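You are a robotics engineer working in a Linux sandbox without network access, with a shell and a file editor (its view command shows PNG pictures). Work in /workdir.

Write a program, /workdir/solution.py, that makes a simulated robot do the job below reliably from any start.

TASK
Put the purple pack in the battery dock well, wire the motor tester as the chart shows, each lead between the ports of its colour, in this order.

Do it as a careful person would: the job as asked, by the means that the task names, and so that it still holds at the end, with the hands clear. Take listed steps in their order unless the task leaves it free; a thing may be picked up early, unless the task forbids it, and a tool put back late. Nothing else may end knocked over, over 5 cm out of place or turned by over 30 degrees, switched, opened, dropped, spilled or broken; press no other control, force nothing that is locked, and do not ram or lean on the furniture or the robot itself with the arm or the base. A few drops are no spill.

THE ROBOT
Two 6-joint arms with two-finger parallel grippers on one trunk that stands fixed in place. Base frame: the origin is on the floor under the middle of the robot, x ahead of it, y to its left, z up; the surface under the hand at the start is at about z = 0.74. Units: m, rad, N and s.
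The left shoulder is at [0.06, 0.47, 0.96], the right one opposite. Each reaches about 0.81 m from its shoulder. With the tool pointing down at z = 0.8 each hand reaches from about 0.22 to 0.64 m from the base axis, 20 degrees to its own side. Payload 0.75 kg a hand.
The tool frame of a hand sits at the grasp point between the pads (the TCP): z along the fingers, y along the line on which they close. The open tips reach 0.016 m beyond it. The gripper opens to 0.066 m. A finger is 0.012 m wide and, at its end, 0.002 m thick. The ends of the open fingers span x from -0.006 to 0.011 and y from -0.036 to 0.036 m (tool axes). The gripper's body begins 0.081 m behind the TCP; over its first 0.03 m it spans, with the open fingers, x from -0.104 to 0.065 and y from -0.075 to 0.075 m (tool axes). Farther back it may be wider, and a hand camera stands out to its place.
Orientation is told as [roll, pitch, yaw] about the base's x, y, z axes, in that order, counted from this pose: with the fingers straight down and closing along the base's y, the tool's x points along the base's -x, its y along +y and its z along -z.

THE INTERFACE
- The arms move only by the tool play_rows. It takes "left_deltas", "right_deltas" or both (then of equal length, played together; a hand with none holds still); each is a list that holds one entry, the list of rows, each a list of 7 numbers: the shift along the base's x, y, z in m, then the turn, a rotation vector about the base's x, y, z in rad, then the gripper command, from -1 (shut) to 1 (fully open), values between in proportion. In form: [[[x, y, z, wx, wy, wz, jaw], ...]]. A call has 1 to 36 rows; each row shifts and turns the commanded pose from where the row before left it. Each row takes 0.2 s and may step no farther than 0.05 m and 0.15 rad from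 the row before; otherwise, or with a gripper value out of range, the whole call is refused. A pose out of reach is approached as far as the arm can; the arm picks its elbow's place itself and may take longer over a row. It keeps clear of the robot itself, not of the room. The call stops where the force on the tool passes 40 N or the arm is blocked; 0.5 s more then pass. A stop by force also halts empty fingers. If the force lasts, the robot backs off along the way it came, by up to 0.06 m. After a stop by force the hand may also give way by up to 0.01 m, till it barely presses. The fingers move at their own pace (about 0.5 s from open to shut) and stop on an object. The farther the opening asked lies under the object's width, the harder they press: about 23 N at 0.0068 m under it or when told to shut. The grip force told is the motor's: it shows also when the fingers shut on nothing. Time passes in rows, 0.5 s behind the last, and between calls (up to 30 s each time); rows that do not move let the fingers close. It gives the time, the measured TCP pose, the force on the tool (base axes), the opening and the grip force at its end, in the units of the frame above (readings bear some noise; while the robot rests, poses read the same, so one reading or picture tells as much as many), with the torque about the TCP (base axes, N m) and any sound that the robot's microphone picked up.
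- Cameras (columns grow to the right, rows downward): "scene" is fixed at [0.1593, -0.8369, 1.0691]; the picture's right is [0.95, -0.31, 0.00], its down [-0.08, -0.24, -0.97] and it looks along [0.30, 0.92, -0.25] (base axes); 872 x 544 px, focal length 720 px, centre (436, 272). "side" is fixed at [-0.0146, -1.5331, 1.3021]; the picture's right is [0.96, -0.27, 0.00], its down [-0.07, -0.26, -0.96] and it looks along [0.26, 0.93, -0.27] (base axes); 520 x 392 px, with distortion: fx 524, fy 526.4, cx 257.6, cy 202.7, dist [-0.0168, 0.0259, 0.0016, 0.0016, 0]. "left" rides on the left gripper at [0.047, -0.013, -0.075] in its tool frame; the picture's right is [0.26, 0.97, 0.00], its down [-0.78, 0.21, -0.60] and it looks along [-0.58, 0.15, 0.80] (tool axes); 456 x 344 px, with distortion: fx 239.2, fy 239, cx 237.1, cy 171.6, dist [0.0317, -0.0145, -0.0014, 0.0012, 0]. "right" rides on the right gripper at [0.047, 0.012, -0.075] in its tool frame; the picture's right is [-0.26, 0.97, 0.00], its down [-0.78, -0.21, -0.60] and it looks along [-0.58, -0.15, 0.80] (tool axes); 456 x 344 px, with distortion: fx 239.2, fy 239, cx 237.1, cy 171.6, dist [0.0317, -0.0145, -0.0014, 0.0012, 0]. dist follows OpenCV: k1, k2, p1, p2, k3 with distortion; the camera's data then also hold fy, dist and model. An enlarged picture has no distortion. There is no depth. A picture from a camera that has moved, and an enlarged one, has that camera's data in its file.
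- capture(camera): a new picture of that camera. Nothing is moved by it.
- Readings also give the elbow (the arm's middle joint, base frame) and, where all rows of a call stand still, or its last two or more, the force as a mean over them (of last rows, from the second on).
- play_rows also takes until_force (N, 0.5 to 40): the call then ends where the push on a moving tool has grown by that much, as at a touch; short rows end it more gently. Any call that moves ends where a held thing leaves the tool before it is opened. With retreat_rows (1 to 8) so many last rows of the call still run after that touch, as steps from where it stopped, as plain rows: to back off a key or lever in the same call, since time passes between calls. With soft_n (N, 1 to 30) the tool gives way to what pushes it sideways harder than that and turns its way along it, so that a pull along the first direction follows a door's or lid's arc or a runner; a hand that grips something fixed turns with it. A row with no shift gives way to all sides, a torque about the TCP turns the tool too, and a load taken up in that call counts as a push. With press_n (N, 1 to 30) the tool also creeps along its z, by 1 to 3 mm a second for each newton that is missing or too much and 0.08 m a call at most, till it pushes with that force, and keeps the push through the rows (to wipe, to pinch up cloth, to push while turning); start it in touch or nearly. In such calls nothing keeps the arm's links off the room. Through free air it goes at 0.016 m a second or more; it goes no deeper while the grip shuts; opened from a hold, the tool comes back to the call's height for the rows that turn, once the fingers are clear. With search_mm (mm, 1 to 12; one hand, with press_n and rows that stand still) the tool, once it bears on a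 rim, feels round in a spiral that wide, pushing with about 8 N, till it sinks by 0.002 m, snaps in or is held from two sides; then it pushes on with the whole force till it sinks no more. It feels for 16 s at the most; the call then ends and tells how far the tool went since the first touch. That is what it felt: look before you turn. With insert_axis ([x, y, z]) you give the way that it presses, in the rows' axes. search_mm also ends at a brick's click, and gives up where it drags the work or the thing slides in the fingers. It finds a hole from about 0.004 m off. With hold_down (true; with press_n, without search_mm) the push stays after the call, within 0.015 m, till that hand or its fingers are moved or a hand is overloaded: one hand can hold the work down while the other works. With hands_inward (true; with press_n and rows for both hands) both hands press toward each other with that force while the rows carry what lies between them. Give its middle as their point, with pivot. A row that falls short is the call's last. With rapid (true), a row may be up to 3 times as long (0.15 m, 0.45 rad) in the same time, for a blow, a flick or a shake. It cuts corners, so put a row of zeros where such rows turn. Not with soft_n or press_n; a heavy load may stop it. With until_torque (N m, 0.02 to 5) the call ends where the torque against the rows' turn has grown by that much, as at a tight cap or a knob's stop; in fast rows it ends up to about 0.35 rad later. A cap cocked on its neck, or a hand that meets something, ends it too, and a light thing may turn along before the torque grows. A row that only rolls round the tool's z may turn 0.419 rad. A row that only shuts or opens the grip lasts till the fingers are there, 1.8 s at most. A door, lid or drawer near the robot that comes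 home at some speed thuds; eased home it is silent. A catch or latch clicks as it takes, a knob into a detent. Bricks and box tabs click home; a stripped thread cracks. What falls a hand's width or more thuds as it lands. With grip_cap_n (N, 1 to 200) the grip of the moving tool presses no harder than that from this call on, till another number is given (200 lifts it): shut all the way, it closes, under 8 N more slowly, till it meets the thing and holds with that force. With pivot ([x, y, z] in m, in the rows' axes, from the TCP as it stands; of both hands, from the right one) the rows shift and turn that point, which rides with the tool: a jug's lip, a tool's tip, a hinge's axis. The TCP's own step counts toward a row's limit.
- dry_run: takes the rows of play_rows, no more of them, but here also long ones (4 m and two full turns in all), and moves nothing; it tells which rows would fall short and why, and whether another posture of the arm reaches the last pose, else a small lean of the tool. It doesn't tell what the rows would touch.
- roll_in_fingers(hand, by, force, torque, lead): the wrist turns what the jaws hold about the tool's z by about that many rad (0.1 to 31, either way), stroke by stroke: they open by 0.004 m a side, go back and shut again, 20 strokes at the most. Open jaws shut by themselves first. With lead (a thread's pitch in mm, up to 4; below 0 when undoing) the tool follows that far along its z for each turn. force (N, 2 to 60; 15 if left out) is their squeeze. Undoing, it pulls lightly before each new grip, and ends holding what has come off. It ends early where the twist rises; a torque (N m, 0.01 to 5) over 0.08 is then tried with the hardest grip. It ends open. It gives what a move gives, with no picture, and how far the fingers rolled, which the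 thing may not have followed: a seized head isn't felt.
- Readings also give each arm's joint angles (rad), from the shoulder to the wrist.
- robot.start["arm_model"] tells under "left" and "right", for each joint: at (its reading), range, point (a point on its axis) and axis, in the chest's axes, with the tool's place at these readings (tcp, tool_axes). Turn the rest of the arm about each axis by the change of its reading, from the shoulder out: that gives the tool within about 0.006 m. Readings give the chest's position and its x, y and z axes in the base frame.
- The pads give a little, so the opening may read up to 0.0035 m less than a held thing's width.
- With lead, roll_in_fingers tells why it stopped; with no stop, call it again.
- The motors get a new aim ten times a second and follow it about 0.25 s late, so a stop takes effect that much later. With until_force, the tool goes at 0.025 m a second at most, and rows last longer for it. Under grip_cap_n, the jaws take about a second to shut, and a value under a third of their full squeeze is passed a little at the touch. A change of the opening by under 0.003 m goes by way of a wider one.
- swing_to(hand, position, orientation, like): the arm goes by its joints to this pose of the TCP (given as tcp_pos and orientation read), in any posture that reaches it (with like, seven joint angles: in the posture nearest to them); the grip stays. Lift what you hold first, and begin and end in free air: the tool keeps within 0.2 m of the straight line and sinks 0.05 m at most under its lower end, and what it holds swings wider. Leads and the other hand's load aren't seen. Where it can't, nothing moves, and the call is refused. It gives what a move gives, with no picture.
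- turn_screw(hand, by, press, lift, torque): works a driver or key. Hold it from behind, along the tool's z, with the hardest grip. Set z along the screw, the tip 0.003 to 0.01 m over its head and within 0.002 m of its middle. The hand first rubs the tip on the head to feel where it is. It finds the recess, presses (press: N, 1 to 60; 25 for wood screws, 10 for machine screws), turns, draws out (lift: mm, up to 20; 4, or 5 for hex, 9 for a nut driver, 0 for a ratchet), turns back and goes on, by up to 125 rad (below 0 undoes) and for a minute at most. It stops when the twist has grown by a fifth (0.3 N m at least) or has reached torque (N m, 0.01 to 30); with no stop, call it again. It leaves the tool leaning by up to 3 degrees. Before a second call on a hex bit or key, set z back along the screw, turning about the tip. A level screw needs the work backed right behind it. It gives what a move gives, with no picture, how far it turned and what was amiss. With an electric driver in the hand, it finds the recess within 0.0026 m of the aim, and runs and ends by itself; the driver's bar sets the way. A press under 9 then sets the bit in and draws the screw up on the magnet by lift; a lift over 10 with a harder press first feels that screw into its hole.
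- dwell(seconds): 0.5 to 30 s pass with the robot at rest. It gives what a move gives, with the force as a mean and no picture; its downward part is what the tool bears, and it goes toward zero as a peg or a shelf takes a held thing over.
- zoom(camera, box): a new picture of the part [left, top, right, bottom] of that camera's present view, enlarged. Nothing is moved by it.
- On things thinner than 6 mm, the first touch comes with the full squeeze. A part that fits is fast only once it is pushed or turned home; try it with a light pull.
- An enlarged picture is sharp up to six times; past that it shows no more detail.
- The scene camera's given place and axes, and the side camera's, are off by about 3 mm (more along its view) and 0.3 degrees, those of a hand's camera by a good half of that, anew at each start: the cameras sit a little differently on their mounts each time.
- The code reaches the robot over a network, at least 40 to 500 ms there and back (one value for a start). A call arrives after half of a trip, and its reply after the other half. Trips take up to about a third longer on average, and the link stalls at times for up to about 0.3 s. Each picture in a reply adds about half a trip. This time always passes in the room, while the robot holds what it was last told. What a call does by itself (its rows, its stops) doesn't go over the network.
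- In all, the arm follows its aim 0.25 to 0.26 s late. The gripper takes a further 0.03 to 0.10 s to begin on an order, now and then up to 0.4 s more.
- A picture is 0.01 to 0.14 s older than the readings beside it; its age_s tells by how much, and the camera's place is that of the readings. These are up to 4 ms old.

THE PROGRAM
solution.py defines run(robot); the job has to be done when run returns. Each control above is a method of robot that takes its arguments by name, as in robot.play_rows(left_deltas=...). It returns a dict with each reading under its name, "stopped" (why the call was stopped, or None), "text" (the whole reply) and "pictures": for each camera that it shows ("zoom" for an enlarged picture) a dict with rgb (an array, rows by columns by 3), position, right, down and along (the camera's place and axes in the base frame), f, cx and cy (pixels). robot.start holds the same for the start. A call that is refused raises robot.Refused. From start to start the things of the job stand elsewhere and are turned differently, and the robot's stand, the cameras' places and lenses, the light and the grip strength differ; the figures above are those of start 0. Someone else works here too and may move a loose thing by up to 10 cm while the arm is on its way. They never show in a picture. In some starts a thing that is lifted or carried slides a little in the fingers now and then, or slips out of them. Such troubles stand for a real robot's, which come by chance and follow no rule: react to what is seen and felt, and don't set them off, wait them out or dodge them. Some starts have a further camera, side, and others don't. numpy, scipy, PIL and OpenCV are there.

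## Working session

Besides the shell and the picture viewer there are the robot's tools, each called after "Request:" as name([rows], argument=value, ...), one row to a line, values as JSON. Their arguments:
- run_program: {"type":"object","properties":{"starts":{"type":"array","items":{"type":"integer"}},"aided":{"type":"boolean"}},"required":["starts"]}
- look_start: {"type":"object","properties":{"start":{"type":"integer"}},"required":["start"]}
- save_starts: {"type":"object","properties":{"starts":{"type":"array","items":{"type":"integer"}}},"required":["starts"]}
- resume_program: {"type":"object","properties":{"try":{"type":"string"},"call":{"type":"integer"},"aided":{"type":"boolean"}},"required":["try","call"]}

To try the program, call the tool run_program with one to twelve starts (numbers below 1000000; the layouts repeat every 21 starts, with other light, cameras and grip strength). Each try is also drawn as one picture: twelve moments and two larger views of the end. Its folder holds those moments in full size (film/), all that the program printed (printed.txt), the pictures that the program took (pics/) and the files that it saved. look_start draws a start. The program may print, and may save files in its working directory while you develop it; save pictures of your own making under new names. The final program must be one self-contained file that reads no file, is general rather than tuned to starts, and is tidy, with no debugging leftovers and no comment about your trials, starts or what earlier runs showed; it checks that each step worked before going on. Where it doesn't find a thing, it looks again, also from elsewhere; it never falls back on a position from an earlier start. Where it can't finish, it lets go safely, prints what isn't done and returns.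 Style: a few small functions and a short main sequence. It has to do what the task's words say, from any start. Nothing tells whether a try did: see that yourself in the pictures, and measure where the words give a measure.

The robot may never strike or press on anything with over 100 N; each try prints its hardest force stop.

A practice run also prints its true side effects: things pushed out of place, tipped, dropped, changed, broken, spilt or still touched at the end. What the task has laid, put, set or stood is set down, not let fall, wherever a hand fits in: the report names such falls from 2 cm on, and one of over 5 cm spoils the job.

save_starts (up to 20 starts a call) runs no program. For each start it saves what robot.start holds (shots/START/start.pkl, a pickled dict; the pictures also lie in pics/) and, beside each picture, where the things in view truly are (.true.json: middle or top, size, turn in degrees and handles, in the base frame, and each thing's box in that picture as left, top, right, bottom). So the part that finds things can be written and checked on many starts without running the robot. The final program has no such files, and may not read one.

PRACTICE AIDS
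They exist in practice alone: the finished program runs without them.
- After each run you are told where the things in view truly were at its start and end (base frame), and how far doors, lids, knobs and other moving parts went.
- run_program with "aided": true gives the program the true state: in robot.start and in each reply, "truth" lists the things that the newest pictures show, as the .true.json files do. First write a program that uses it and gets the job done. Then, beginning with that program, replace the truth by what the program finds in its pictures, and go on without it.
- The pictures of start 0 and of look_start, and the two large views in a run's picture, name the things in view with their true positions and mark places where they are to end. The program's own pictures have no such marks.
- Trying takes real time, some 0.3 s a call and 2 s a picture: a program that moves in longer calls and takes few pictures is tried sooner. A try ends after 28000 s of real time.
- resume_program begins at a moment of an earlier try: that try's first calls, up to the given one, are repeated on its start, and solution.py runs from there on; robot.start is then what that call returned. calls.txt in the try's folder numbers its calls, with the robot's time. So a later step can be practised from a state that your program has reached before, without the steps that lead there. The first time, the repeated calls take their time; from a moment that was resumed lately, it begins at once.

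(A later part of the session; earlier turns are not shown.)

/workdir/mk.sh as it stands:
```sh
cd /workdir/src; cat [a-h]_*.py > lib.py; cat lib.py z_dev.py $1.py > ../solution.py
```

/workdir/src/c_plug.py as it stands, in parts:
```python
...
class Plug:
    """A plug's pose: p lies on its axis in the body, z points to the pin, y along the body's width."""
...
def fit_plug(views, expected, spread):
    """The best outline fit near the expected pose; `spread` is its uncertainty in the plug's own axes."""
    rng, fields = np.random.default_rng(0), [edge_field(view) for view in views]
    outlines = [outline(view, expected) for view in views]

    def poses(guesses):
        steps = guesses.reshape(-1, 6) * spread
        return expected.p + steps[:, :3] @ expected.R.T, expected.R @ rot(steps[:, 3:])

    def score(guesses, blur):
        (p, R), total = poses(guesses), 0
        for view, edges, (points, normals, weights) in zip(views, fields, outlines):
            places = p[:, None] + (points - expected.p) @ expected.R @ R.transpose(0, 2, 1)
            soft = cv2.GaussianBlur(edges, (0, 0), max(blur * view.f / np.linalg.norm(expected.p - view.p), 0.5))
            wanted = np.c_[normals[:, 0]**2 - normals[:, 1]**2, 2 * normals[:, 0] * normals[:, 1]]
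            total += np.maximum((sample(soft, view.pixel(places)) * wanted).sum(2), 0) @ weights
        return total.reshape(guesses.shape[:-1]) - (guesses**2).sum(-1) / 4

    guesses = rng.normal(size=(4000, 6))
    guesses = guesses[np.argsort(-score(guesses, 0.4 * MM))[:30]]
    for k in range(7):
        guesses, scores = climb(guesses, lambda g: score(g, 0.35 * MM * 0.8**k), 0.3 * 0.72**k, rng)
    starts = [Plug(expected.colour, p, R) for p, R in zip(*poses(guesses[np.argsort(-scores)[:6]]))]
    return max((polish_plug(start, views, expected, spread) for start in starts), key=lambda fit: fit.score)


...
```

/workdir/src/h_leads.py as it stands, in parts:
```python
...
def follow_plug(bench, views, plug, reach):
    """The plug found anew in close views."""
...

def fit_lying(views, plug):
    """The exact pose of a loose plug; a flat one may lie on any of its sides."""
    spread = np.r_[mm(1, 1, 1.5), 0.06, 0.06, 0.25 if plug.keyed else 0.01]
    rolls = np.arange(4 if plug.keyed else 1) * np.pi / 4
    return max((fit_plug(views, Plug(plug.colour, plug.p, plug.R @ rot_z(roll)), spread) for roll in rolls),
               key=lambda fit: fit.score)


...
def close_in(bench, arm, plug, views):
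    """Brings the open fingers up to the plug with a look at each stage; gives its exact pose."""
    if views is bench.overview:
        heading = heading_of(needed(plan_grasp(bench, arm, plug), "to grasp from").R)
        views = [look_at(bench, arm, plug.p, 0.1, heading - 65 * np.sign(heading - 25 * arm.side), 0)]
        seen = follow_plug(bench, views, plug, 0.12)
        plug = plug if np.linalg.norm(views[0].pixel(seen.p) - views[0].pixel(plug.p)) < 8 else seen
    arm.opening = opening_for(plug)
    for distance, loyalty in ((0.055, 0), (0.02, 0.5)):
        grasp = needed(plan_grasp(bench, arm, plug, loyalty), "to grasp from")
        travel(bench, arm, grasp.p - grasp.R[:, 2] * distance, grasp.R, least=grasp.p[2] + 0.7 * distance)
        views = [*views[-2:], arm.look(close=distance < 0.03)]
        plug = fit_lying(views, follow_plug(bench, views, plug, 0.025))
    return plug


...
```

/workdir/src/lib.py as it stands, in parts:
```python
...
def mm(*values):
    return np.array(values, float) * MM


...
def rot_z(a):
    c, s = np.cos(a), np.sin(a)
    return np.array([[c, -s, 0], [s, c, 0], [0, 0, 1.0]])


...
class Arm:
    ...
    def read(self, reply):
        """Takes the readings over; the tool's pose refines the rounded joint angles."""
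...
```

```bash
cd /workdir/src; python3 - <<'E'
def sub(f, a, b, n=1):
    s = open(f).read(); assert s.count(a) >= 1, (f, a); open(f, 'w').write(s.replace(a, b) if n == 0 else s.replace(a, b, n))
sub('c_plug.py', "poses(guesses[np.argsort(-scores)[:6]])", "poses(guesses[np.argsort(-scores)[:30 // len(views)]])")
sub('h_leads.py', '''def fit_lying(views, plug):
    """The exact pose of a loose plug; a flat one may lie on any of its sides."""
    spread = np.r_[mm(1, 1, 1.5), 0.06, 0.06, 0.25 if plug.keyed else 0.01]
    rolls = np.arange(4 if plug.keyed else 1) * np.pi / 4
    return max((fit_plug(views, Plug(plug.colour, plug.p, plug.R @ rot_z(roll)), spread) for roll in rolls),
               key=lambda fit: fit.score)
''', '''def fit_lying(views, plug, found):
    """The exact pose of a loose plug, from its last pose or the one just found; a flat one may lie on any side."""
    spread = np.r_[mm(1, 1, 1.5), 0.06, 0.06, 0.25 if plug.keyed else 0.01]
    guesses = [Plug(plug.colour, found.p, found.R @ rot_z(k * np.pi / 4)) for k in range(4 if plug.keyed else 1)]
    return max((fit_plug(views, guess, spread) for guess in (plug, *guesses)), key=lambda fit: fit.score)
''')
sub('h_leads.py', "fit_lying(views, follow_plug(bench, views, plug, 0.025))", "fit_lying(views, plug, follow_plug(bench, views, plug, 0.025))")
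E
grep cpu ../runs/024_start0/log.txt | tail -1; awk '($1>=245 && $1<=262) || ($1>=528 && $1<=556)' ../runs/024_start0/log.txt | cut -c1-140; awk '($1>=168 && $1<=188)' ../runs/024_start2/log.txt | cut -c1-140
```

```text
700 t=971 == PLUG black pack cpu 159
245 t=394       shift to [16.0 282.0 35.5] off [-0.8 -0.5 -0.1]
246 t=394       shift to [16.0 282.0 31.0] off [-0.4 -0.5 2.3]
247 t=395       push 1.5 to [15.6 281.5 29.5] off [0.2 0.2 3.4] F [0.1, 1.8, 6.6] gap 10.2
248 t=396       push 4.0 to [15.8 281.7 29.5] off [0.3 0.1 3.1] F [1.5, 2.3, 7.3] gap 10.2
249 t=397       push 0.0 to [12.0 282.5 61.3] off [0.2 0.0 0.2] F [0.1, 1.5, 2.8] gap 10.2
251 t=399       shift to [17.9 280.2 39.0] off [1.0 0.1 0.8]
252 t=400       shift to [17.7 281.4 37.0] off [-0.0 0.1 -0.1]
253 t=401       shift to [17.6 282.0 35.5] off [-0.3 -0.1 0.5]
254 t=402       shift to [17.6 282.0 31.0] off [-0.3 0.4 0.1]
255 t=403       push 1.5 to [17.3 282.4 29.5] off [0.0 0.0 0.3] F [2.5, -0.4, 3.8] gap 10.2
255 t=403   IN HOLE [1.3 0.4 -4.2]
256 t=404       push 2.0 to [16.0 282.0 27.3] off [1.2 0.5 1.7] F [2.3, 0.1, 5.0] gap 10.2
257 t=404       push 4.5 to [16.0 282.0 26.5] off [1.0 0.3 -0.2] F [3.7, -1.1, 5.3] gap 10.2
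258 t=405       push 4.5 to [16.0 282.0 23.8] off [1.1 0.6 1.8] F [4.1, -0.9, 6.4] gap 10.2
259 t=406       push 7.0 to [16.0 282.0 23.1] off [0.3 0.7 1.7] F [4.9, 0.8, 8.9] gap 10.2
260 t=407       push 9.5 to [16.0 282.0 22.2] off [-0.7 0.2 1.4] F [6.3, -1.8, 11.8] gap 10.2
261 t=408       push 9.5 to [16.0 282.0 21.2] off [-0.7 0.1 2.4] F [4.6, -0.6, 12.2] gap 10.2
262 t=408       push 12.0 to [16.0 282.0 21.1] off [-1.3 0.2 1.3] F [6.8, -1.6, 15.7] gap 10.2
528 t=758     look left pic 112 58 corr [-0.1 -0.0 -0.0] at [-49.6 212.6 70.9] -1/57/1 gap 10.2
528 t=758   held [4.6 -0.2 10.9] slant 58 yaw -0.4 s0.61 tip err [-1.1 0.4 0.2] true slant 57
530 t=761       shift to [-48.0 210.2 39.0] off [-1.0 -0.1 -1.0]
531 t=762       shift to [-48.0 211.4 37.0] off [0.8 -0.9 1.1]
532 t=763       shift to [-48.0 212.0 35.5] off [1.0 -1.2 2.2]
533 t=763       shift to [-48.0 212.0 31.0] off [0.9 -0.2 2.6]
534 t=764       push 1.5 to [-47.1 211.8 29.5] off [0.1 -0.2 3.8] F [-2.3, 4.8, 8.7] gap 10.2
535 t=765       push 4.0 to [-47.1 211.6 29.5] off [-0.7 0.1 2.6] F [-5.6, 3.3, 7.8] gap 10.3
536 t=766       push 0.0 to [-47.4 212.8 61.2] off [-0.2 0.7 -5.0] F [0.4, -0.9, -2.3] gap 10.2
538 t=768       shift to [-46.4 210.2 39.0] off [0.2 0.3 -0.9]
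539 t=769       shift to [-46.4 211.4 37.0] off [-0.2 0.4 -0.8]
540 t=770       shift to [-46.4 212.0 35.5] off [0.2 -0.1 0.7]
541 t=771       shift to [-46.4 212.0 31.0] off [0.3 0.4 2.7]
542 t=772       push 1.5 to [-46.1 212.4 29.5] off [0.1 -0.1 4.1] F [-3.2, 3.2, 8.7] gap 10.2
543 t=772       push 4.0 to [-46.0 212.3 29.5] off [0.1 -0.2 3.8] F [-3.0, 1.9, 13.5] gap 10.2
544 t=773       push 0.0 to [-45.8 213.4 62.4] off [-0.2 -0.0 0.2] F [-2.7, 2.2, 5.0] gap 10.2
546 t=776       shift to [-49.6 210.2 39.0] off [-0.1 0.3 -1.3]
547 t=777       shift to [-49.6 211.4 37.0] off [0.1 -0.6 0.3]
548 t=778       shift to [-49.6 212.0 35.5] off [0.7 0.0 1.1]
549 t=779       shift to [-49.6 212.0 31.0] off [0.8 0.7 2.0]
550 t=780       push 1.5 to [-48.8 212.7 29.5] off [0.3 -0.3 1.7] F [2.2, -0.8, 3.1] gap 10.2
551 t=780       push 4.0 to [-48.5 212.5 29.5] off [-0.1 -0.2 -1.4] F [4.3, -2.8, 3.7] gap 10.2
551 t=780   IN HOLE [-0.6 0.3 -5.9]
552 t=781       push 2.0 to [-48.0 212.0 25.6] off [-0.6 0.1 1.1] F [0.1, -0.3, 4.4] gap 10.2
553 t=782       push 2.0 to [-48.0 212.0 24.2] off [-0.5 0.2 1.7] F [-0.9, 2.8, 6.0] gap 10.2
554 t=783       push 4.5 to [-48.0 212.0 23.4] off [-0.6 0.1 1.3] F [0.8, 1.8, 9.5] gap 10.2
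555 t=784       push 4.5 to [-48.0 212.0 22.2] off [-0.7 -0.0 2.4] F [2.6, -0.9, 8.6] gap 10.2
556 t=784       push 7.0 to [-48.0 212.0 22.1] off [-0.9 0.1 2.2] F [4.1, 0.8, 10.7] gap 10.2
168 t=290     look left pic 44 12 corr [-0.0 -0.0 -0.0] at [47.4 281.8 76.5] 2/55/-1 gap 15.1
168 t=290   held [3.0 0.0 9.3] slant 56 yaw 0.2 s0.43 tip err [-0.0 0.8 -0.5] true slant 56
170 t=292     look left pic 45 15 corr [0.0 -0.1 0.2] at [48.1 282.1 66.2] 0/55/-1 gap 15.1
170 t=292   held [3.6 0.0 9.4] slant 56 yaw 0.2 s0.45 tip err [0.5 -0.0 -0.4] true slant 56
172 t=295       shift to [48.5 280.2 39.0] off [-0.3 0.5 -1.1]
173 t=296       shift to [48.2 281.5 37.0] off [0.0 -0.7 0.1]
174 t=297       shift to [48.0 282.0 35.5] off [0.7 -1.9 1.7]
175 t=298       shift to [48.0 282.0 31.0] off [0.1 -1.7 2.4]
176 t=299       push 1.5 to [48.1 280.3 29.5] off [0.1 -0.0 3.6] F [-3.8, 2.7, 7.8] gap 15.1
177 t=300       push 4.0 to [48.3 280.3 29.5] off [0.4 -0.3 3.4] F [-2.7, 1.1, 10.2] gap 15.1
178 t=301       push 0.0 to [49.6 280.8 55.4] off [0.1 -0.1 0.2] F [-2.1, 1.5, 3.5] gap 15.1
180 t=303       shift to [50.1 280.2 39.0] off [-2.0 -1.2 -1.5]
181 t=304       shift to [49.8 281.4 37.0] off [0.3 0.2 0.4]
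182 t=305       shift to [49.6 282.0 35.5] off [0.2 -0.1 0.5]
183 t=306       shift to [49.6 282.0 31.0] off [-0.1 -0.0 1.7]
184 t=307       push 1.5 to [49.5 281.9 29.5] off [-0.0 -0.4 2.5] F [-3.8, 1.4, 6.4] gap 15.1
185 t=308       push 4.0 to [49.5 281.5 29.5] off [-0.4 0.8 0.4] F [2.1, -0.3, 6.3] gap 15.1
185 t=308   IN HOLE [1.1 0.3 -4.1]
186 t=309       push 2.0 to [48.0 282.0 27.4] off [1.0 0.5 2.2] F [2.3, 0.3, 4.3] gap 15.1
187 t=310       push 4.5 to [48.0 282.0 27.1] off [1.0 0.4 2.6] F [3.4, 0.5, 7.0] gap 15.1
188 t=310       push 7.0 to [48.0 282.0 27.2] off [0.2 1.0 1.6] F [5.9, -1.5, 7.4] gap 15.1
```

```bash
cd /workdir/src; sh ../mk.sh x6; mkdir -p ../dev/old25; cp [a-h]_*.py ../dev/old25
```

```text
(no output)
```

Request:
run_program(starts=[45,47,48,49,51,52,53,54], aided=true)

```text
start 45: the program ran to its end; ended at 1514 s after 883 calls; force stops 1, the hardest at 40 N; side effects: none; picture: runs/025_start45/film.png
truly, at the start (base frame, m): purple pack middle [0.466, -0.238, 0.752], turned 43.0 degrees; battery dock well top [0.492, -0.102, 0.744], turned -90.0 degrees; blue lead middle [0.393, 0.28, 0.743]; blue plug middle [0.392, 0.397, 0.746], turned -1.0 degrees; blue plug middle [0.389, 0.164, 0.746], turned 179.0 degrees; yellow lead middle [0.385, -0.033, 0.743]; yellow plug middle [0.39, 0.083, 0.746], turned -4.0 degrees; yellow plug middle [0.373, -0.149, 0.746], turned 176.0 degrees; orange lead middle [0.313, 0.262, 0.743]; orange plug middle [0.325, 0.378, 0.746], turned -7.0 degrees; orange plug middle [0.294, 0.147, 0.746], turned 173.0 degrees; white lead middle [0.356, -0.164, 0.743]; white plug middle [0.346, -0.05, 0.744], turned 3.0 degrees; white plug middle [0.359, -0.278, 0.744], turned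 -177.0 degrees; red lead middle [0.262, 0.198, 0.743]; red plug middle [0.285, 0.31, 0.746], turned -13.0 degrees
truly, at the end (base frame, m): purple pack middle [0.491, -0.103, 0.756], turned -90.0 degrees; battery dock well top [0.492, -0.102, 0.744], turned -90.0 degrees; blue lead middle [0.444, 0.164, 0.804]; blue plug middle [0.444, 0.18, 0.784], turned 90.0 degrees; blue plug middle [0.444, 0.11, 0.784], turned 2.0 degrees; yellow lead middle [0.476, 0.162, 0.81]; yellow plug middle [0.476, 0.18, 0.784], turned 103.0 degrees; yellow plug middle [0.476, 0.11, 0.784], turned -43.0 degrees; orange lead middle [0.512, 0.165, 0.817]; orange plug middle [0.508, 0.11, 0.784], turned 3.0 degrees; orange plug middle [0.508, 0.18, 0.784], turned 91.0 degrees; white lead middle [0.539, 0.125, 0.82]; white plug middle [0.54, 0.11, 0.787], turned 91.0 degrees; white plug middle [0.54, 0.181, 0.787], turned 92.0 degrees; red lead middle [0.534, -0.053, 0.821]; red plug middle [0.51, -0.01, 0.786], turned -1.0 degrees
Setback in dock_pack: stopped in row 8 (right hand): the held thing left the tool; the commanded pose is now the measured one
Setback in wire_next: something keeps the fingers from the plug
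Setback in wire_next: stopped in row 4 (right hand): the force on the tool passed its limit at 40 N (the readings are from after the stop); the commanded pose is now the measured one
Setback in wire_next: something keeps the fingers from the plug
Setback in wire_next: something keeps the fingers from the plug
Setback in wire_next: something keeps the fingers from the plug
Setback in wire_next: something keeps the fingers from the plug
Setback in wire_next: the plug is held too near its end
Setback in wire_next: the plug cannot be made out in the fingers

start 47: the program ran to its end; ended at 950 s after 606 calls; force stops 0; side effects: none; picture: runs/025_start47/film.png
truly, at the start (base frame, m): purple pack middle [0.542, -0.203, 0.752], turned -108.0 degrees; battery dock well top [0.492, -0.102, 0.744], turned -90.0 degrees; blue lead middle [0.377, 0.199, 0.743]; blue plug middle [0.398, 0.313, 0.746], turned -12.0 degrees; blue plug middle [0.35, 0.085, 0.746], turned 168.0 degrees; yellow lead middle [0.39, -0.015, 0.743]; yellow plug middle [0.398, 0.101, 0.746], turned -5.0 degrees; yellow plug middle [0.376, -0.131, 0.746], turned 175.0 degrees; orange lead middle [0.323, 0.281, 0.743]; orange plug middle [0.317, 0.397, 0.746], turned 1.0 degrees; orange plug middle [0.322, 0.164, 0.746], turned -179.0 degrees; white lead middle [0.313, -0.013, 0.743]; white plug middle [0.315, 0.101, 0.744], turned -3.0 degrees; white plug middle [0.304, -0.126, 0.744], turned 177.0 degrees; red lead middle [0.27, 0.26, 0.743]; red plug middle [0.261, 0.374, 0.746], turned 3.0 degrees
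truly, at the end (base frame, m): purple pack middle [0.491, -0.103, 0.756], turned -90.0 degrees; battery dock well top [0.492, -0.102, 0.744], turned -90.0 degrees; blue lead middle [0.445, 0.164, 0.809]; blue plug middle [0.444, 0.11, 0.784], turned 2.0 degrees; blue plug middle [0.444, 0.18, 0.784], turned 100.0 degrees; yellow lead middle [0.476, 0.161, 0.808]; yellow plug middle [0.476, 0.18, 0.784], turned 91.0 degrees; yellow plug middle [0.476, 0.11, 0.784], turned -88.0 degrees; orange lead middle [0.52, 0.162, 0.832]; orange plug middle [0.508, 0.11, 0.784], turned 38.0 degrees; orange plug middle [0.508, 0.18, 0.784], turned 92.0 degrees; white lead middle [0.539, 0.125, 0.82]; white plug middle [0.54, 0.11, 0.786], turned 91.0 degrees; white plug middle [0.54, 0.18, 0.786], turned 92.0 degrees; red lead middle [0.519, -0.045, 0.811]; red plug middle [0.526, -0.104, 0.781], turned -1.0 degrees

start 48: the program ran to its end; ended at 1236 s after 666 calls; force stops 0; side effects: none; picture: runs/025_start48/film.png
truly, at the start (base frame, m): purple pack middle [0.535, -0.209, 0.752], turned 137.0 degrees; battery dock well top [0.492, -0.102, 0.744], turned -90.0 degrees; blue lead middle [0.384, 0.277, 0.745]; blue plug middle [0.408, 0.391, 0.746], turned -12.0 degrees; blue plug middle [0.356, 0.164, 0.746], turned 170.0 degrees; yellow lead middle [0.38, -0.162, 0.744]; yellow plug middle [0.396, -0.046, 0.746], turned -10.0 degrees; yellow plug middle [0.358, -0.276, 0.746], turned 171.0 degrees; orange lead middle [0.371, 0.242, 0.743]; orange plug middle [0.342, 0.355, 0.746], turned 9.0 degrees; orange plug middle [0.399, 0.129, 0.746], turned -165.0 degrees; white lead middle [0.387, -0.116, 0.743]; white plug middle [0.325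, -0.02, 0.744], turned 31.0 degrees; white plug middle [0.443, -0.215, 0.744], turned -149.0 degrees; red lead middle [0.283, 0.232, 0.743]; red plug middle [0.29, 0.346, 0.746], turned -5.0 degrees
truly, at the end (base frame, m): purple pack middle [0.491, -0.103, 0.756], turned -90.0 degrees; battery dock well top [0.492, -0.102, 0.744], turned -90.0 degrees; blue lead middle [0.443, 0.163, 0.806]; blue plug middle [0.444, 0.11, 0.784], turned 46.0 degrees; blue plug middle [0.444, 0.18, 0.784], turned 91.0 degrees; yellow lead middle [0.477, 0.163, 0.814]; yellow plug middle [0.476, 0.18, 0.784], turned 135.0 degrees; yellow plug middle [0.476, 0.11, 0.784], turned -90.0 degrees; orange lead middle [0.511, 0.165, 0.818]; orange plug middle [0.508, 0.18, 0.784], turned 91.0 degrees; orange plug middle [0.508, 0.11, 0.784], turned 1.0 degrees; white lead middle [0.539, 0.125, 0.818]; white plug middle [0.541, 0.111, 0.786], turned 91.0 degrees; white plug middle [0.54, 0.181, 0.786], turned 91.0 degrees; red lead middle [0.518, -0.043, 0.812]; red plug middle [0.525, -0.104, 0.781], turned -1.0 degrees
Setback in wire_next: no pose to grasp from
Setback in wire_next: the plug's outline is unclear

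start 49: the program ran to its end; ended at 1281 s after 882 calls; force stops 0; side effects: none; picture: runs/025_start49/film.png
truly, at the start (base frame, m): purple pack middle [0.572, -0.163, 0.752], turned 50.0 degrees; battery dock well top [0.542, -0.052, 0.744], turned -90.0 degrees; blue lead middle [0.459, 0.317, 0.743]; blue plug middle [0.459, 0.433, 0.746], turned -2.0 degrees; blue plug middle [0.453, 0.2, 0.746], turned 178.0 degrees; yellow lead middle [0.462, -0.087, 0.743]; yellow plug middle [0.438, 0.028, 0.746], turned 9.0 degrees; yellow plug middle [0.481, -0.202, 0.746], turned -169.0 degrees; orange lead middle [0.379, 0.266, 0.745]; orange plug middle [0.348, 0.378, 0.746], turned 18.0 degrees; orange plug middle [0.385, 0.151, 0.746], turned 178.0 degrees; white lead middle [0.42, -0.013, 0.743]; white plug middle [0.437, 0.1, 0.744], turned -11.0 degrees; white plug middle [0.397, -0.125, 0.744], turned 170.0 degrees; red lead middle [0.378, 0.275, 0.743]; red plug middle [0.405, 0.385, 0.746], turned -7.0 degrees
truly, at the end (base frame, m): purple pack middle [0.541, -0.051, 0.756], turned -90.0 degrees; battery dock well top [0.542, -0.052, 0.744], turned -90.0 degrees; blue lead middle [0.508, 0.197, 0.842]; blue plug middle [0.494, 0.23, 0.784], turned 101.0 degrees; blue plug middle [0.494, 0.16, 0.784], turned 1.0 degrees; yellow lead middle [0.525, 0.21, 0.808]; yellow plug middle [0.526, 0.23, 0.784], turned 90.0 degrees; yellow plug middle [0.526, 0.16, 0.784], turned -88.0 degrees; orange lead middle [0.561, 0.217, 0.82]; orange plug middle [0.558, 0.16, 0.784], turned 47.0 degrees; orange plug middle [0.558, 0.23, 0.784], turned 91.0 degrees; white lead middle [0.581, 0.177, 0.814]; white plug middle [0.59, 0.16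, 0.786], turned 89.0 degrees; white plug middle [0.589, 0.23, 0.787], turned 89.0 degrees; red lead middle [0.561, 0.009, 0.809]; red plug middle [0.576, -0.051, 0.781], turned 88.0 degrees
Setback in wire_next: no pose to plug in from
Setback in wire_next: no pose to plug in from
Setback in wire_next: the plug is held too near its end

start 51: the program ran to its end; ended at 1069 s after 647 calls; force stops 0; side effects: none; picture: runs/025_start51/film.png
truly, at the start (base frame, m): purple pack middle [0.6, -0.262, 0.752], turned -137.0 degrees; battery dock well top [0.492, -0.152, 0.744], turned -90.0 degrees; blue lead middle [0.379, 0.185, 0.743]; blue plug middle [0.372, 0.302, 0.746], turned 2.0 degrees; blue plug middle [0.38, 0.069, 0.746], turned -178.0 degrees; yellow lead middle [0.356, -0.17, 0.743]; yellow plug middle [0.359, -0.053, 0.746], turned -3.0 degrees; yellow plug middle [0.348, -0.286, 0.746], turned 177.0 degrees; orange lead middle [0.335, 0.213, 0.743]; orange plug middle [0.334, 0.33, 0.746], turned -1.0 degrees; orange plug middle [0.329, 0.097, 0.746], turned 179.0 degrees; white lead middle [0.306, -0.152, 0.743]; white plug middle [0.293, -0.039, 0.744], turned 5.0 degrees; white plug middle [0.313, -0.266, 0.744], turned -175.0 degrees; red lead middle [0.255, 0.235, 0.743]; red plug middle [0.233, 0.347, 0.746], turned 10.0 degrees
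truly, at the end (base frame, m): purple pack middle [0.491, -0.152, 0.756], turned -90.0 degrees; battery dock well top [0.492, -0.152, 0.744], turned -90.0 degrees; blue lead middle [0.445, 0.114, 0.809]; blue plug middle [0.444, 0.06, 0.784], turned 1.0 degrees; blue plug middle [0.444, 0.13, 0.784], turned 92.0 degrees; yellow lead middle [0.476, 0.11, 0.808]; yellow plug middle [0.476, 0.13, 0.784], turned 92.0 degrees; yellow plug middle [0.476, 0.06, 0.784], turned -87.0 degrees; orange lead middle [0.519, 0.11, 0.836]; orange plug middle [0.508, 0.06, 0.785], turned 44.0 degrees; orange plug middle [0.508, 0.13, 0.784], turned 102.0 degrees; white lead middle [0.538, 0.075, 0.82]; white plug middle [0.54, 0.06, 0.786], turned 91.0 degrees; white plug middle [0.54, 0.131, 0.787], turned 92.0 degrees; red lead middle [0.518, -0.092, 0.812]; red plug middle [0.526, -0.153, 0.781], turned -1.0 degrees

start 52: the program ran to its end; ended at 1173 s after 701 calls; force stops 0; side effects: none; picture: runs/025_start52/film.png
truly, at the start (base frame, m): purple pack middle [0.511, -0.244, 0.752], turned 137.0 degrees; battery dock well top [0.492, -0.152, 0.744], turned -90.0 degrees; blue lead middle [0.377, 0.072, 0.744]; blue plug middle [0.347, 0.185, 0.746], turned -158.0 degrees; blue plug middle [0.403, -0.041, 0.746], turned 9.0 degrees; yellow lead middle [0.366, -0.098, 0.743]; yellow plug middle [0.351, 0.018, 0.746], turned 6.0 degrees; yellow plug middle [0.374, -0.214, 0.746], turned -174.0 degrees; orange lead middle [0.269, 0.242, 0.747]; orange plug middle [0.341, 0.333, 0.746], turned -37.0 degrees; orange plug middle [0.189, 0.158, 0.744], turned 134.0 degrees; white lead middle [0.35, -0.185, 0.743]; white plug middle [0.345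, -0.071, 0.744], turned 1.0 degrees; white plug middle [0.348, -0.299, 0.744], turned -179.0 degrees; red lead middle [0.272, 0.182, 0.743]; red plug middle [0.243, 0.293, 0.746], turned 13.0 degrees
truly, at the end (base frame, m): purple pack middle [0.49, -0.152, 0.756], turned -90.0 degrees; battery dock well top [0.492, -0.152, 0.744], turned -90.0 degrees; blue lead middle [0.444, 0.112, 0.805]; blue plug middle [0.444, 0.13, 0.784], turned -43.0 degrees; blue plug middle [0.444, 0.06, 0.784], turned 91.0 degrees; yellow lead middle [0.478, 0.112, 0.813]; yellow plug middle [0.476, 0.13, 0.784], turned 91.0 degrees; yellow plug middle [0.476, 0.06, 0.784], turned -87.0 degrees; orange lead middle [0.528, 0.096, 0.806]; orange plug middle [0.508, 0.13, 0.784], turned 138.0 degrees; orange plug middle [0.508, 0.06, 0.784], turned 111.0 degrees; white lead middle [0.539, 0.074, 0.818]; white plug middle [0.54, 0.06, 0.787], turned 90.0 degrees; white plug middle [0.54, 0.13, 0.787], turned 91.0 degrees; red lead middle [0.532, -0.093, 0.814]; red plug middle [0.525, -0.152, 0.781], turned -46.0 degrees

start 53: the program ran to its end; ended at 1074 s after 661 calls; force stops 0; side effects: none; picture: runs/025_start53/film.png
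truly, at the start (base frame, m): purple pack middle [0.607, -0.259, 0.752], turned 105.0 degrees; battery dock well top [0.492, -0.152, 0.744], turned -90.0 degrees; blue lead middle [0.383, 0.211, 0.743]; blue plug middle [0.364, 0.326, 0.746], turned 8.0 degrees; blue plug middle [0.396, 0.095, 0.746], turned -172.0 degrees; yellow lead middle [0.364, -0.169, 0.743]; yellow plug middle [0.351, -0.053, 0.746], turned 5.0 degrees; yellow plug middle [0.37, -0.285, 0.746], turned -175.0 degrees; orange lead middle [0.328, 0.236, 0.743]; orange plug middle [0.318, 0.352, 0.746], turned 4.0 degrees; orange plug middle [0.333, 0.12, 0.746], turned -176.0 degrees; white lead middle [0.271, -0.157, 0.743]; white plug middle [0.291, -0.045, 0.744], turned -12.0 degrees; white plug middle [0.246, -0.269, 0.744], turned 168.0 degrees; red lead middle [0.255, 0.238, 0.743]; red plug middle [0.276, 0.35, 0.746], turned -12.0 degrees
truly, at the end (base frame, m): purple pack middle [0.493, -0.153, 0.756], turned -90.0 degrees; battery dock well top [0.492, -0.152, 0.744], turned -90.0 degrees; blue lead middle [0.445, 0.114, 0.809]; blue plug middle [0.444, 0.13, 0.784], turned 92.0 degrees; blue plug middle [0.444, 0.06, 0.784], turned 3.0 degrees; yellow lead middle [0.477, 0.111, 0.81]; yellow plug middle [0.476, 0.13, 0.784], turned 93.0 degrees; yellow plug middle [0.476, 0.06, 0.784], turned -43.0 degrees; orange lead middle [0.521, 0.109, 0.835]; orange plug middle [0.508, 0.06, 0.785], turned 45.0 degrees; orange plug middle [0.508, 0.13, 0.784], turned 93.0 degrees; white lead middle [0.538, 0.076, 0.816]; white plug middle [0.541, 0.061, 0.787], turned 90.0 degrees; white plug middle [0.54, 0.131, 0.786], turned 91.0 degrees; red lead middle [0.331, 0.065, 0.746];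 red plug middle [0.36, -0.02, 0.746], turned -30.0 degrees
Setback in wire_next: something keeps the fingers from the plug
Setback in wire_next: something keeps the fingers from the plug
Setback in wire_next: something keeps the fingers from the plug
Setback in wire_next: something keeps the fingers from the plug
Setback in wire_next: something keeps the fingers from the plug
Setback in wire_next: something keeps the fingers from the plug
Setback in wire_next: something keeps the fingers from the plug
Setback in wire_next: something keeps the fingers from the plug
Setback in wire_next: something keeps the fingers from the plug
Setback in wire_next: something keeps the fingers from the plug
Not done: the red lead is not in the tester.
Not done: the red lead is not in the pack.
Not done: the black lead is not in the tester.
Not done: the black lead is not in the pack.

start 54: the program ran to its end; ended at 1176 s after 792 calls; force stops 0; side effects: none; picture: runs/025_start54/film.png
truly, at the start (base frame, m): purple pack middle [0.6, -0.208, 0.752], turned 125.0 degrees; battery dock well top [0.542, -0.102, 0.744], turned -90.0 degrees; blue lead middle [0.451, 0.159, 0.743]; blue plug middle [0.447, 0.276, 0.746], turned 3.0 degrees; blue plug middle [0.45, 0.042, 0.746], turned -179.0 degrees; yellow lead middle [0.465, -0.192, 0.743]; yellow plug middle [0.469, -0.075, 0.746], turned -4.0 degrees; yellow plug middle [0.454, -0.308, 0.746], turned 176.0 degrees; orange lead middle [0.401, 0.276, 0.743]; orange plug middle [0.392, 0.393, 0.746], turned 3.0 degrees; orange plug middle [0.402, 0.16, 0.746], turned -178.0 degrees; white lead middle [0.329, -0.055, 0.743]; white plug middle [0.315, 0.059, 0.744], turned 4.0 degrees; white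 plug middle [0.337, -0.168, 0.744], turned -175.0 degrees; red lead middle [0.429, 0.337, 0.743]; red plug middle [0.426, 0.451, 0.746], turned -6.0 degrees
truly, at the end (base frame, m): purple pack middle [0.541, -0.103, 0.756], turned -90.0 degrees; battery dock well top [0.542, -0.102, 0.744], turned -90.0 degrees; blue lead middle [0.494, 0.162, 0.806]; blue plug middle [0.494, 0.11, 0.784], turned 45.0 degrees; blue plug middle [0.494, 0.18, 0.784], turned 92.0 degrees; yellow lead middle [0.527, 0.161, 0.81]; yellow plug middle [0.526, 0.11, 0.784], turned -178.0 degrees; yellow plug middle [0.526, 0.18, 0.784], turned 136.0 degrees; orange lead middle [0.562, 0.165, 0.818]; orange plug middle [0.558, 0.11, 0.784], turned 1.0 degrees; orange plug middle [0.558, 0.18, 0.784], turned 91.0 degrees; white lead middle [0.588, 0.126, 0.82]; white plug middle [0.591, 0.11, 0.787], turned 90.0 degrees; white plug middle [0.59, 0.181, 0.786], turned 90.0 degrees; red lead middle [0.584, -0.044, 0.814]; red plug middle [0.576, -0.103, 0.781], turned -45.0 degrees
Setback in wire_next: no pose to grasp from
Setback in wire_next: no pose to grasp from
Setback in wire_next: no pose to grasp from
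Setback in wire_next: no pose to grasp from
Setback in wire_next: no pose to grasp from
```

```bash
cd /workdir/src; sh sm.sh 025
```

```text
-- 025_start45
PACK@15  stoppedstopped in row 8 (right hand)the held thing left the  **stopped in row 8 (right hand): the held thing left the tool; the commanded pose is now the measured one@24**PACK@38  || white t@76 lp s52 d1  | white m@130 lp s50 d1  || orange m@182 l s55 d1  | orange t@216 lp s49 d1  || yellow m@271 lpp s61 d1  | yellow t@348 lp s63 d1  || blue m@400 l s55 d1  | blue t@434 lp s51 d1  || red t@486 r **something keeps the fingers from the plug@500** | red t@500 rp s62 d1 stoppedstopped in row 4 (right hand)the force on the tool pa **stopped in row 4 (right hand): the force on the tool passed its limit at 40 N (the readings are from after the stop); the commanded pose is now the measured one@569** stoppedstopped in row 4 (right hand)the held thing left the  **stopped in row 4 (right hand): the held thing left the tool; the commanded pose is now the measured one@571** | red t@573 rp s55 d1  | red p@625 r s54 d1  || black t@662 r **something keeps the fingers from the plug@674** | black t@674 r **something keeps the fingers from the plug@689** | black t@689 r **something keeps the fingers from the plug@703** | black t@703 r **something keeps the fingers from the plug@717** | black t@717 rp **the plug is held too near its end@756**-lay | black t@761 r s55 d1  | black p@803 r **the plug cannot be made out in the fingers@822**-lay | black p@827 r s55 d1  == INSPECT .29 .43 .46 .60 .44 .63 .43 !blu.12 .51 .39 .56 .30 !bla.21 .28 t=1508
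-- 025_start47
PACK@15  || white t@52 lp s57 d1  | white m@102 lp s55 d1  || orange m@152 l s55 d1  | orange t@191 l s53 d1  || yellow m@225 lp s57 d1  | yellow t@275 lp s56 d1  || blue m@325 l s57 d1  | blue t@359 lp s54 d1  || red t@411 rp s55 d1  | red p@462 rp s55 d1  || black t@511 r s55 d1  | black p@543 rp s58 d1  == INSPECT !whi.26 .37 .55 .55 .41 .56 .37 !blu.05 .35 .42 .37 .48 .37 .29 t=942
-- 025_start48
PACK@15  || white t@57 lp s52 d1  | white m@104 lp s56 d1  || orange m@151 l s58 d1  | orange t@186 lp s54 d1  || yellow m@235 l **no pose to grasp from@239** | yellow m@239 lp s49 d1  | yellow t@296 lp s53 d1  || blue m@345 l **the plug's outline is unclear@351** | blue m@351 lp s54 d1  | blue t@403 lp s58 d1  || red t@451 rp s55 d1  | red p@500 rp s58 d1  || black t@553 rp s60 d1  | black p@603 rp s52 d1  == INSPECT !whi.14 .44 .45 .59 .37 .60 .43 !blu.00 .32 .36 .49 .40 .39 .36 t=1228
-- 025_start49
PACK@15 PACK@40  || white t@78 l s55 d1  | white m@114 lpp **no pose to plug in from@158**-lay | white m@163 lpp **no pose to plug in from@206**-lay | white m@211 lpp s46 d1  || orange m@279 l s56 d1  | orange t@313 lp s48 d1  || yellow m@364 lp s57 d1  | yellow t@415 lp **the plug is held too near its end@442**-lay | yellow t@447 lp s55 d3  || blue m@517 lp s58 d1  | blue t@567 lp s52 d3  || red t@636 rp s60 d3  | red p@706 rp s54 d1  || black t@759 lp s61 d1  | black p@811 lp s53 d1  == INSPECT !whi.22 .29 .44 .57 .36 .63 .48 .26 !whi.22 .40 .59 .62 .34 !bla.19 .38 t=1275
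-- 025_start51
PACK@15 PACK@39  || white t@80 lp s53 d1  | white m@129 lp s55 d1  || orange m@181 l s56 d1  | orange t@217 l s54 d1  || yellow m@254 lp s53 d1  | yellow t@307 lp s47 d1  || blue m@361 l s55 d1  | blue t@396 lp s61 d1  || red t@446 rp s54 d1  | red p@496 rp s54 d1  || black t@545 rp s51 d1  | black p@596 r s52 d1  == INSPECT !whi.21 .32 .47 .56 .36 .59 .41 !blu.00 .38 .39 .31 .38 .32 .27 t=1062
-- 025_start52
PACK@15  || white t@53 lp s56 d1  | white m@106 lp s55 d1  || orange m@156 lp s53 d1  | orange t@207 lp s54 d1  || yellow m@257 lp s58 d3  | yellow t@327 lp s52 d1  || blue m@375 lpp s52 d1  | blue t@443 lp s59 d1  || red t@492 rp s55 d1  | red p@545 rp s55 d1  || black t@599 r s56 d1  | black p@636 rp s53 d1  == INSPECT !whi.22 !whi.25 .40 .56 .36 .60 .46 !blu.07 .38 .37 .36 .49 .47 .35 .36 t=1164
-- 025_start53
PACK@15  || white t@53 lp s52 d1 pop s44 d1  | white m@130 == INSPECT .42 lp s54 d1  || orange m@186 l s52 d1  | orange t@224 l s54 d1  || yellow m@258 lpp s55 d1  | yellow t@332 lp s59 d1  || blue m@382 l s58 d1  | blue t@419 lp s54 d1  || red t@471 r **something keeps the fingers from the plug@487** | red t@487 r **something keeps the fingers from the plug@504** | red t@504 r **something keeps the fingers from the plug@520** | red t@520 r **something keeps the fingers from the plug@536** | red t@536 l-lay r **something keeps the fingers from the plug@585** | red t@585 r **something keeps the fingers from the plug@599** | red t@599 r **something keeps the fingers from the plug@613** | red t@613 r **something keeps the fingers from the plug@629** | red t@629 r **something keeps the fingers from the plug@645** | red t@645 r **something keeps the fingers from the plug@659** t=1069
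-- 025_start54
PACK@15 PACK@42  || white t@90 lp s52 d1  | white m@137 lp s55 d1  || orange m@186 l s61 d1  | orange t@224 lp s55 d1  || yellow m@272 l **no pose to grasp from@278** | yellow m@278 l **no pose to grasp from@288** | yellow m@288 r-lay lp s61 d1  | yellow t@361 lp s57 d1  || blue m@411 lp s47 d1  | blue t@462 lp s55 d1  || red t@512 l-lay rp s54 d1  | red p@581 r **no pose to grasp from@589** | red p@589 r **no pose to grasp from@597** | red p@597 r **no pose to grasp from@605** | red p@605 == PULL pop s45 d2  | red p@644 rp s61 d1  || black t@692 r s56 d1  | black p@724 rp s55 d1  == INSPECT !whi.21 .34 .32 .55 .33 .60 .42 !blu.07 !whi.21 .34 .34 .64 .51 .37 .34 t=1169
```

```bash
cd /workdir/src; awk '$1>=471 && $1<=504' ../runs/025_start53/log.txt | cut -c1-170; echo; awk '$1>=662 && $1<=690' ../runs/025_start45/log.txt | grep -v found | cut -c1-150
```

```text
471 t=682 == PLUG red tester cpu 114
471 t=682   found [-263.0 278.9 9.3] az-116 dip18 s0.50 | [-215.7 502.5 6.0] az74 dip-10 s0.41 err [0.7 2.4 0.0] 11d | [-227.9 419.9 6.7] az-98 dip9 s0.17
471 t=682   grasp plan left 0.0 [-263.0 278.9 9.3] 64/-26/0 slant 46
471 t=682   grasp plan right 1.2 [-263.1 278.5 10.5] 64/18/0 slant 90
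471 t=682   grasp plan left 1.2 [-215.7 502.2 7.3] -106/-10/0 slant 90
471 t=682   grasp plan right inf False
471 t=682  chosen right [-263.0 278.9 9.3]
471 t=682   grasp plan right 1.2 [-263.1 278.5 10.5] 64/18/0 slant 90
474 t=691     look right pic 99 222 corr [0.3 0.2 0.6] at [-273.7 251.9 109.7] -2/0/15 gap 65.6
474 t=691   found [-268.7 275.5 21.2] az-80 dip53 s0.54 | [-253.7 331.8 9.7] az-107 dip1 s0.18 | [-238.9 373.0 4.6] az-106 dip-0 s0.18
474 t=691   grasp plan right 1.2 [-263.1 278.5 10.5] 64/18/0 slant 90
477 t=695     look right pic 100 96 corr [0.1 -0.1 0.0] at [-270.1 258.1 72.7] 48/16/5 gap 21.5
477 t=695   found [-267.2 277.3 15.4] az-84 dip44 s0.59
477 t=695   fit [-264.3 280.3 8.8] az-101 dip15 s0.26
477 t=695   grasp plan right 1.5 [-264.4 280.0 10.0] 79/15/-5 slant 90
480 t=700     look right pic 101 33 corr [0.0 0.1 0.1] at [-271.4 263.6 50.8] 62/15/1 gap 21.5
480 t=700   found [-265.2 280.1 8.6] az-104 dip-0 s0.62
480 t=700   fit [-264.4 280.1 7.2] az-103 dip-3 s0.43
480 t=700   grasp plan right 2.8 [-264.4 279.8 8.3] 77/17/0 slant 110
483 t=706       nudge to [-264.7 278.6 12.1] off [-3.8 -6.2 30.6]
484 t=706       nudge to [-264.7 278.6 12.1] off [-3.3 -6.6 30.3]
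485 t=707       push 0.0 to [-264.4 279.8 8.3] off [-3.6 -8.3 31.8] F [-1.6, -3.6, 0.8] gap 21.9
486 t=708       push 0.0 to [-264.4 279.8 8.3] off [-3.5 -8.3 31.7] F [-1.3, -4.0, 1.4] gap 21.9
487 t=709       push 0.0 to [-264.4 279.8 8.3] off [-3.4 -8.3 31.6] F [-1.2, -3.5, 0.8] gap 21.9
487 t=709 ** SETBACK something keeps the fingers from the plug
487 t=709 == PLUG red tester cpu 121
491 t=718     look left pic 102 296 corr [0.3 -0.0 -0.0] at [-270.0 292.5 159.2] -67/0/0 gap 66.0
493 t=722     look left pic 103 205 corr [-0.0 -0.1 0.3] at [-276.1 273.0 138.7] 17/0/0 gap 66.0
493 t=722   found [-266.8 278.3 17.0] az-92 dip39 s0.60 | [-255.7 316.0 8.2] az74 dip6 s0.21 | [-239.6 364.7 8.0] az65 dip14 s0.18
493 t=722   grasp plan left 0.0 [-266.8 278.3 17.0] 88/-5/0 slant 46
493 t=722   grasp plan right 1.2 [-266.8 277.9 18.2] 88/19/0 slant 70
493 t=722  chosen right [-266.8 278.3 17.0]
493 t=722   grasp plan right 1.2 [-266.8 277.9 18.2] 88/19/0 slant 70
496 t=730     look right pic 104 72 corr [-0.3 -0.1 -0.0] at [-267.9 253.9 62.7] 88/17/0 gap 21.9
496 t=730   found [-263.2 281.3 4.6] az-97 dip0 s0.63
496 t=730   fit [-263.5 281.2 4.8] az-102 dip-1 s0.50
496 t=730   grasp plan right 1.9 [-263.6 280.8 7.8] 78/19/0 slant 110
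498 t=734     look right pic 105 17 corr [0.1 0.1 0.2] at [-262.6 273.1 26.1] 77/19/0 gap 21.9
498 t=734   found [-265.2 280.8 6.6] az-104 dip1 s0.61
498 t=734   fit [-263.3 281.7 4.5] az-102 dip-0 s0.52
498 t=734   grasp plan right 2.0 [-263.4 281.3 7.9] 78/20/0 slant 110
500 t=738       nudge to [-263.7 279.9 11.6] off [-0.4 -0.3 7.7]
501 t=739       nudge to [-263.7 279.9 11.6] off [-0.1 0.2 8.1]
502 t=740       push 0.0 to [-263.4 281.3 7.9] off [-0.2 -0.8 11.8] F [-1.0, -3.4, 5.0] gap 21.9
503 t=741       push 0.0 to [-263.4 281.3 7.9] off [-0.4 -0.7 11.7] F [-2.0, -9.0, 5.6] gap 21.9
504 t=742       push 0.0 to [-263.4 281.3 7.9] off [-0.4 -0.7 11.7] F [-2.2, -9.4, 5.4] gap 21.9
504 t=742 ** SETBACK something keeps the fingers from the plug
504 t=742 == PLUG red tester cpu 127

662 t=1076 == PLUG black tester cpu 160
662 t=1076   grasp plan left 1.2 [-228.4 111.1 6.6] -92/-2/0 slant 90
662 t=1076   grasp plan right 1.5 [-228.4 110.7 7.9] -92/-22/0 slant 70
662 t=1076   grasp plan left 1.6 [-227.8 -114.8 8.3] 94/-44/0 slant 52
662 t=1076   grasp plan right 1.2 [-227.8 -114.3 8.6] 94/-26/0 slant 70
662 t=1076   grasp plan left inf False
662 t=1076   grasp plan right inf False
662 t=1076   grasp plan left 2.0 [-225.5 -73.8 25.2] -88/30/0 slant 120
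662 t=1076   grasp plan right 0.1 [-225.5 -74.4 24.2] -88/-44/0 slant 46
662 t=1076  chosen right [-228.4 111.1 4.8]
662 t=1076   grasp plan right 1.5 [-228.4 110.7 7.9] -92/-22/0 slant 70
664 t=1083     look right pic 134 191 corr [0.3 0.1 0.5] at [-238.2 113.8 104.8] -26/0/0 gap 66.0
664 t=1083   grasp plan right 1.5 [-228.4 110.7 7.9] -92/-22/0 slant 70
666 t=1088     look right pic 135 49 corr [-0.3 -0.1 0.1] at [-229.2 91.1 59.9] -92/-22/0 gap 22.3
666 t=1088   fit [-228.5 109.0 4.7] az90 dip0 s0.61
666 t=1088   grasp plan right 1.4 [-228.5 108.6 7.8] -90/-20/0 slant 70
668 t=1092     look right pic 136 False corr [0.0 0.0 0.0] at [-229.6 101.6 23.9] -91/-20/0 gap 22.3
668 t=1092   fit [-228.5 109.1 4.6] az90 dip1 s0.57
668 t=1092   grasp plan right 1.5 [-228.5 108.7 7.8] -90/-19/0 slant 70
670 t=1098       nudge to [-228.5 107.4 11.6] off [-0.7 -4.1 11.7]
671 t=1099       nudge to [-228.5 107.4 11.6] off [-0.7 -4.0 11.6]
672 t=1100       push 0.0 to [-228.5 108.7 7.8] off [-0.7 -5.2 15.4] F [-0.5, -2.3, 1.7] gap 22.3
673 t=1101       push 0.0 to [-228.5 108.7 7.8] off [-0.7 -5.1 15.4] F [-1.3, -3.0, 0.3] gap 22.3
674 t=1102       push 0.0 to [-228.5 108.7 7.8] off [-0.9 -5.0 15.5] F [-0.4, -2.6, 0.4] gap 22.3
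674 t=1102 ** SETBACK something keeps the fingers from the plug
674 t=1102 == PLUG black tester cpu 171
677 t=1110     look right pic 137 283 corr [0.2 -0.3 -0.3] at [-233.4 91.6 174.5] 70/-1/0 gap 66.1
679 t=1114     look right pic 138 203 corr [-0.2 0.2 0.1] at [-245.4 112.4 127.6] -15/0/-1 gap 66.1
679 t=1114   grasp plan left 1.2 [-229.6 111.0 6.7] -89/1/0 slant 90
679 t=1114   grasp plan right 1.3 [-229.6 110.6 7.8] -89/-19/0 slant 70
679 t=1114   grasp plan left 0.6 [-80.9 193.7 39.9] -73/-36/38 slant 52
679 t=1114   grasp plan right 0.2 [-80.9 193.7 39.9] -95/-43/0 slant 52
679 t=1114  chosen right [-229.6 111.0 5.5]
679 t=1114   grasp plan right 1.3 [-229.6 110.6 7.8] -89/-19/0 slant 70
681 t=1120     look right pic 139 47 corr [0.2 -0.0 0.1] at [-230.0 93.6 61.1] -89/-19/0 gap 21.3
681 t=1120   fit [-228.5 109.0 5.1] az90 dip0 s0.65
681 t=1120   grasp plan right 1.3 [-228.5 108.6 7.8] -90/-20/0 slant 70
683 t=1124     look right pic 140 False corr [0.0 0.0 0.0] at [-229.6 99.3 24.8] -90/-19/0 gap 21.3
683 t=1124   fit [-228.4 109.1 4.6] az90 dip1 s0.52
683 t=1124   grasp plan right 1.4 [-228.4 108.7 7.8] -90/-19/0 slant 70
685 t=1130       nudge to [-228.4 107.4 11.6] off [-0.6 -5.8 10.2]
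686 t=1132       nudge to [-228.4 107.4 11.6] off [-0.6 -5.6 10.2]
687 t=1133       push 0.0 to [-228.4 108.7 7.8] off [-0.7 -6.8 14.0] F [-1.4, -3.9, 1.5] gap 21.3
688 t=1134       push 0.0 to [-228.4 108.7 7.8] off [-0.7 -6.6 13.9] F [-1.0, -2.0, 1.7] gap 21.3
689 t=1135       push 0.0 to [-228.4 108.7 7.8] off [-0.7 -6.5 14.0] F [-0.9, -2.9, 1.2] gap 21.3
689 t=1135 ** SETBACK something keeps the fingers from the plug
689 t=1135 == PLUG black tester cpu 180
```

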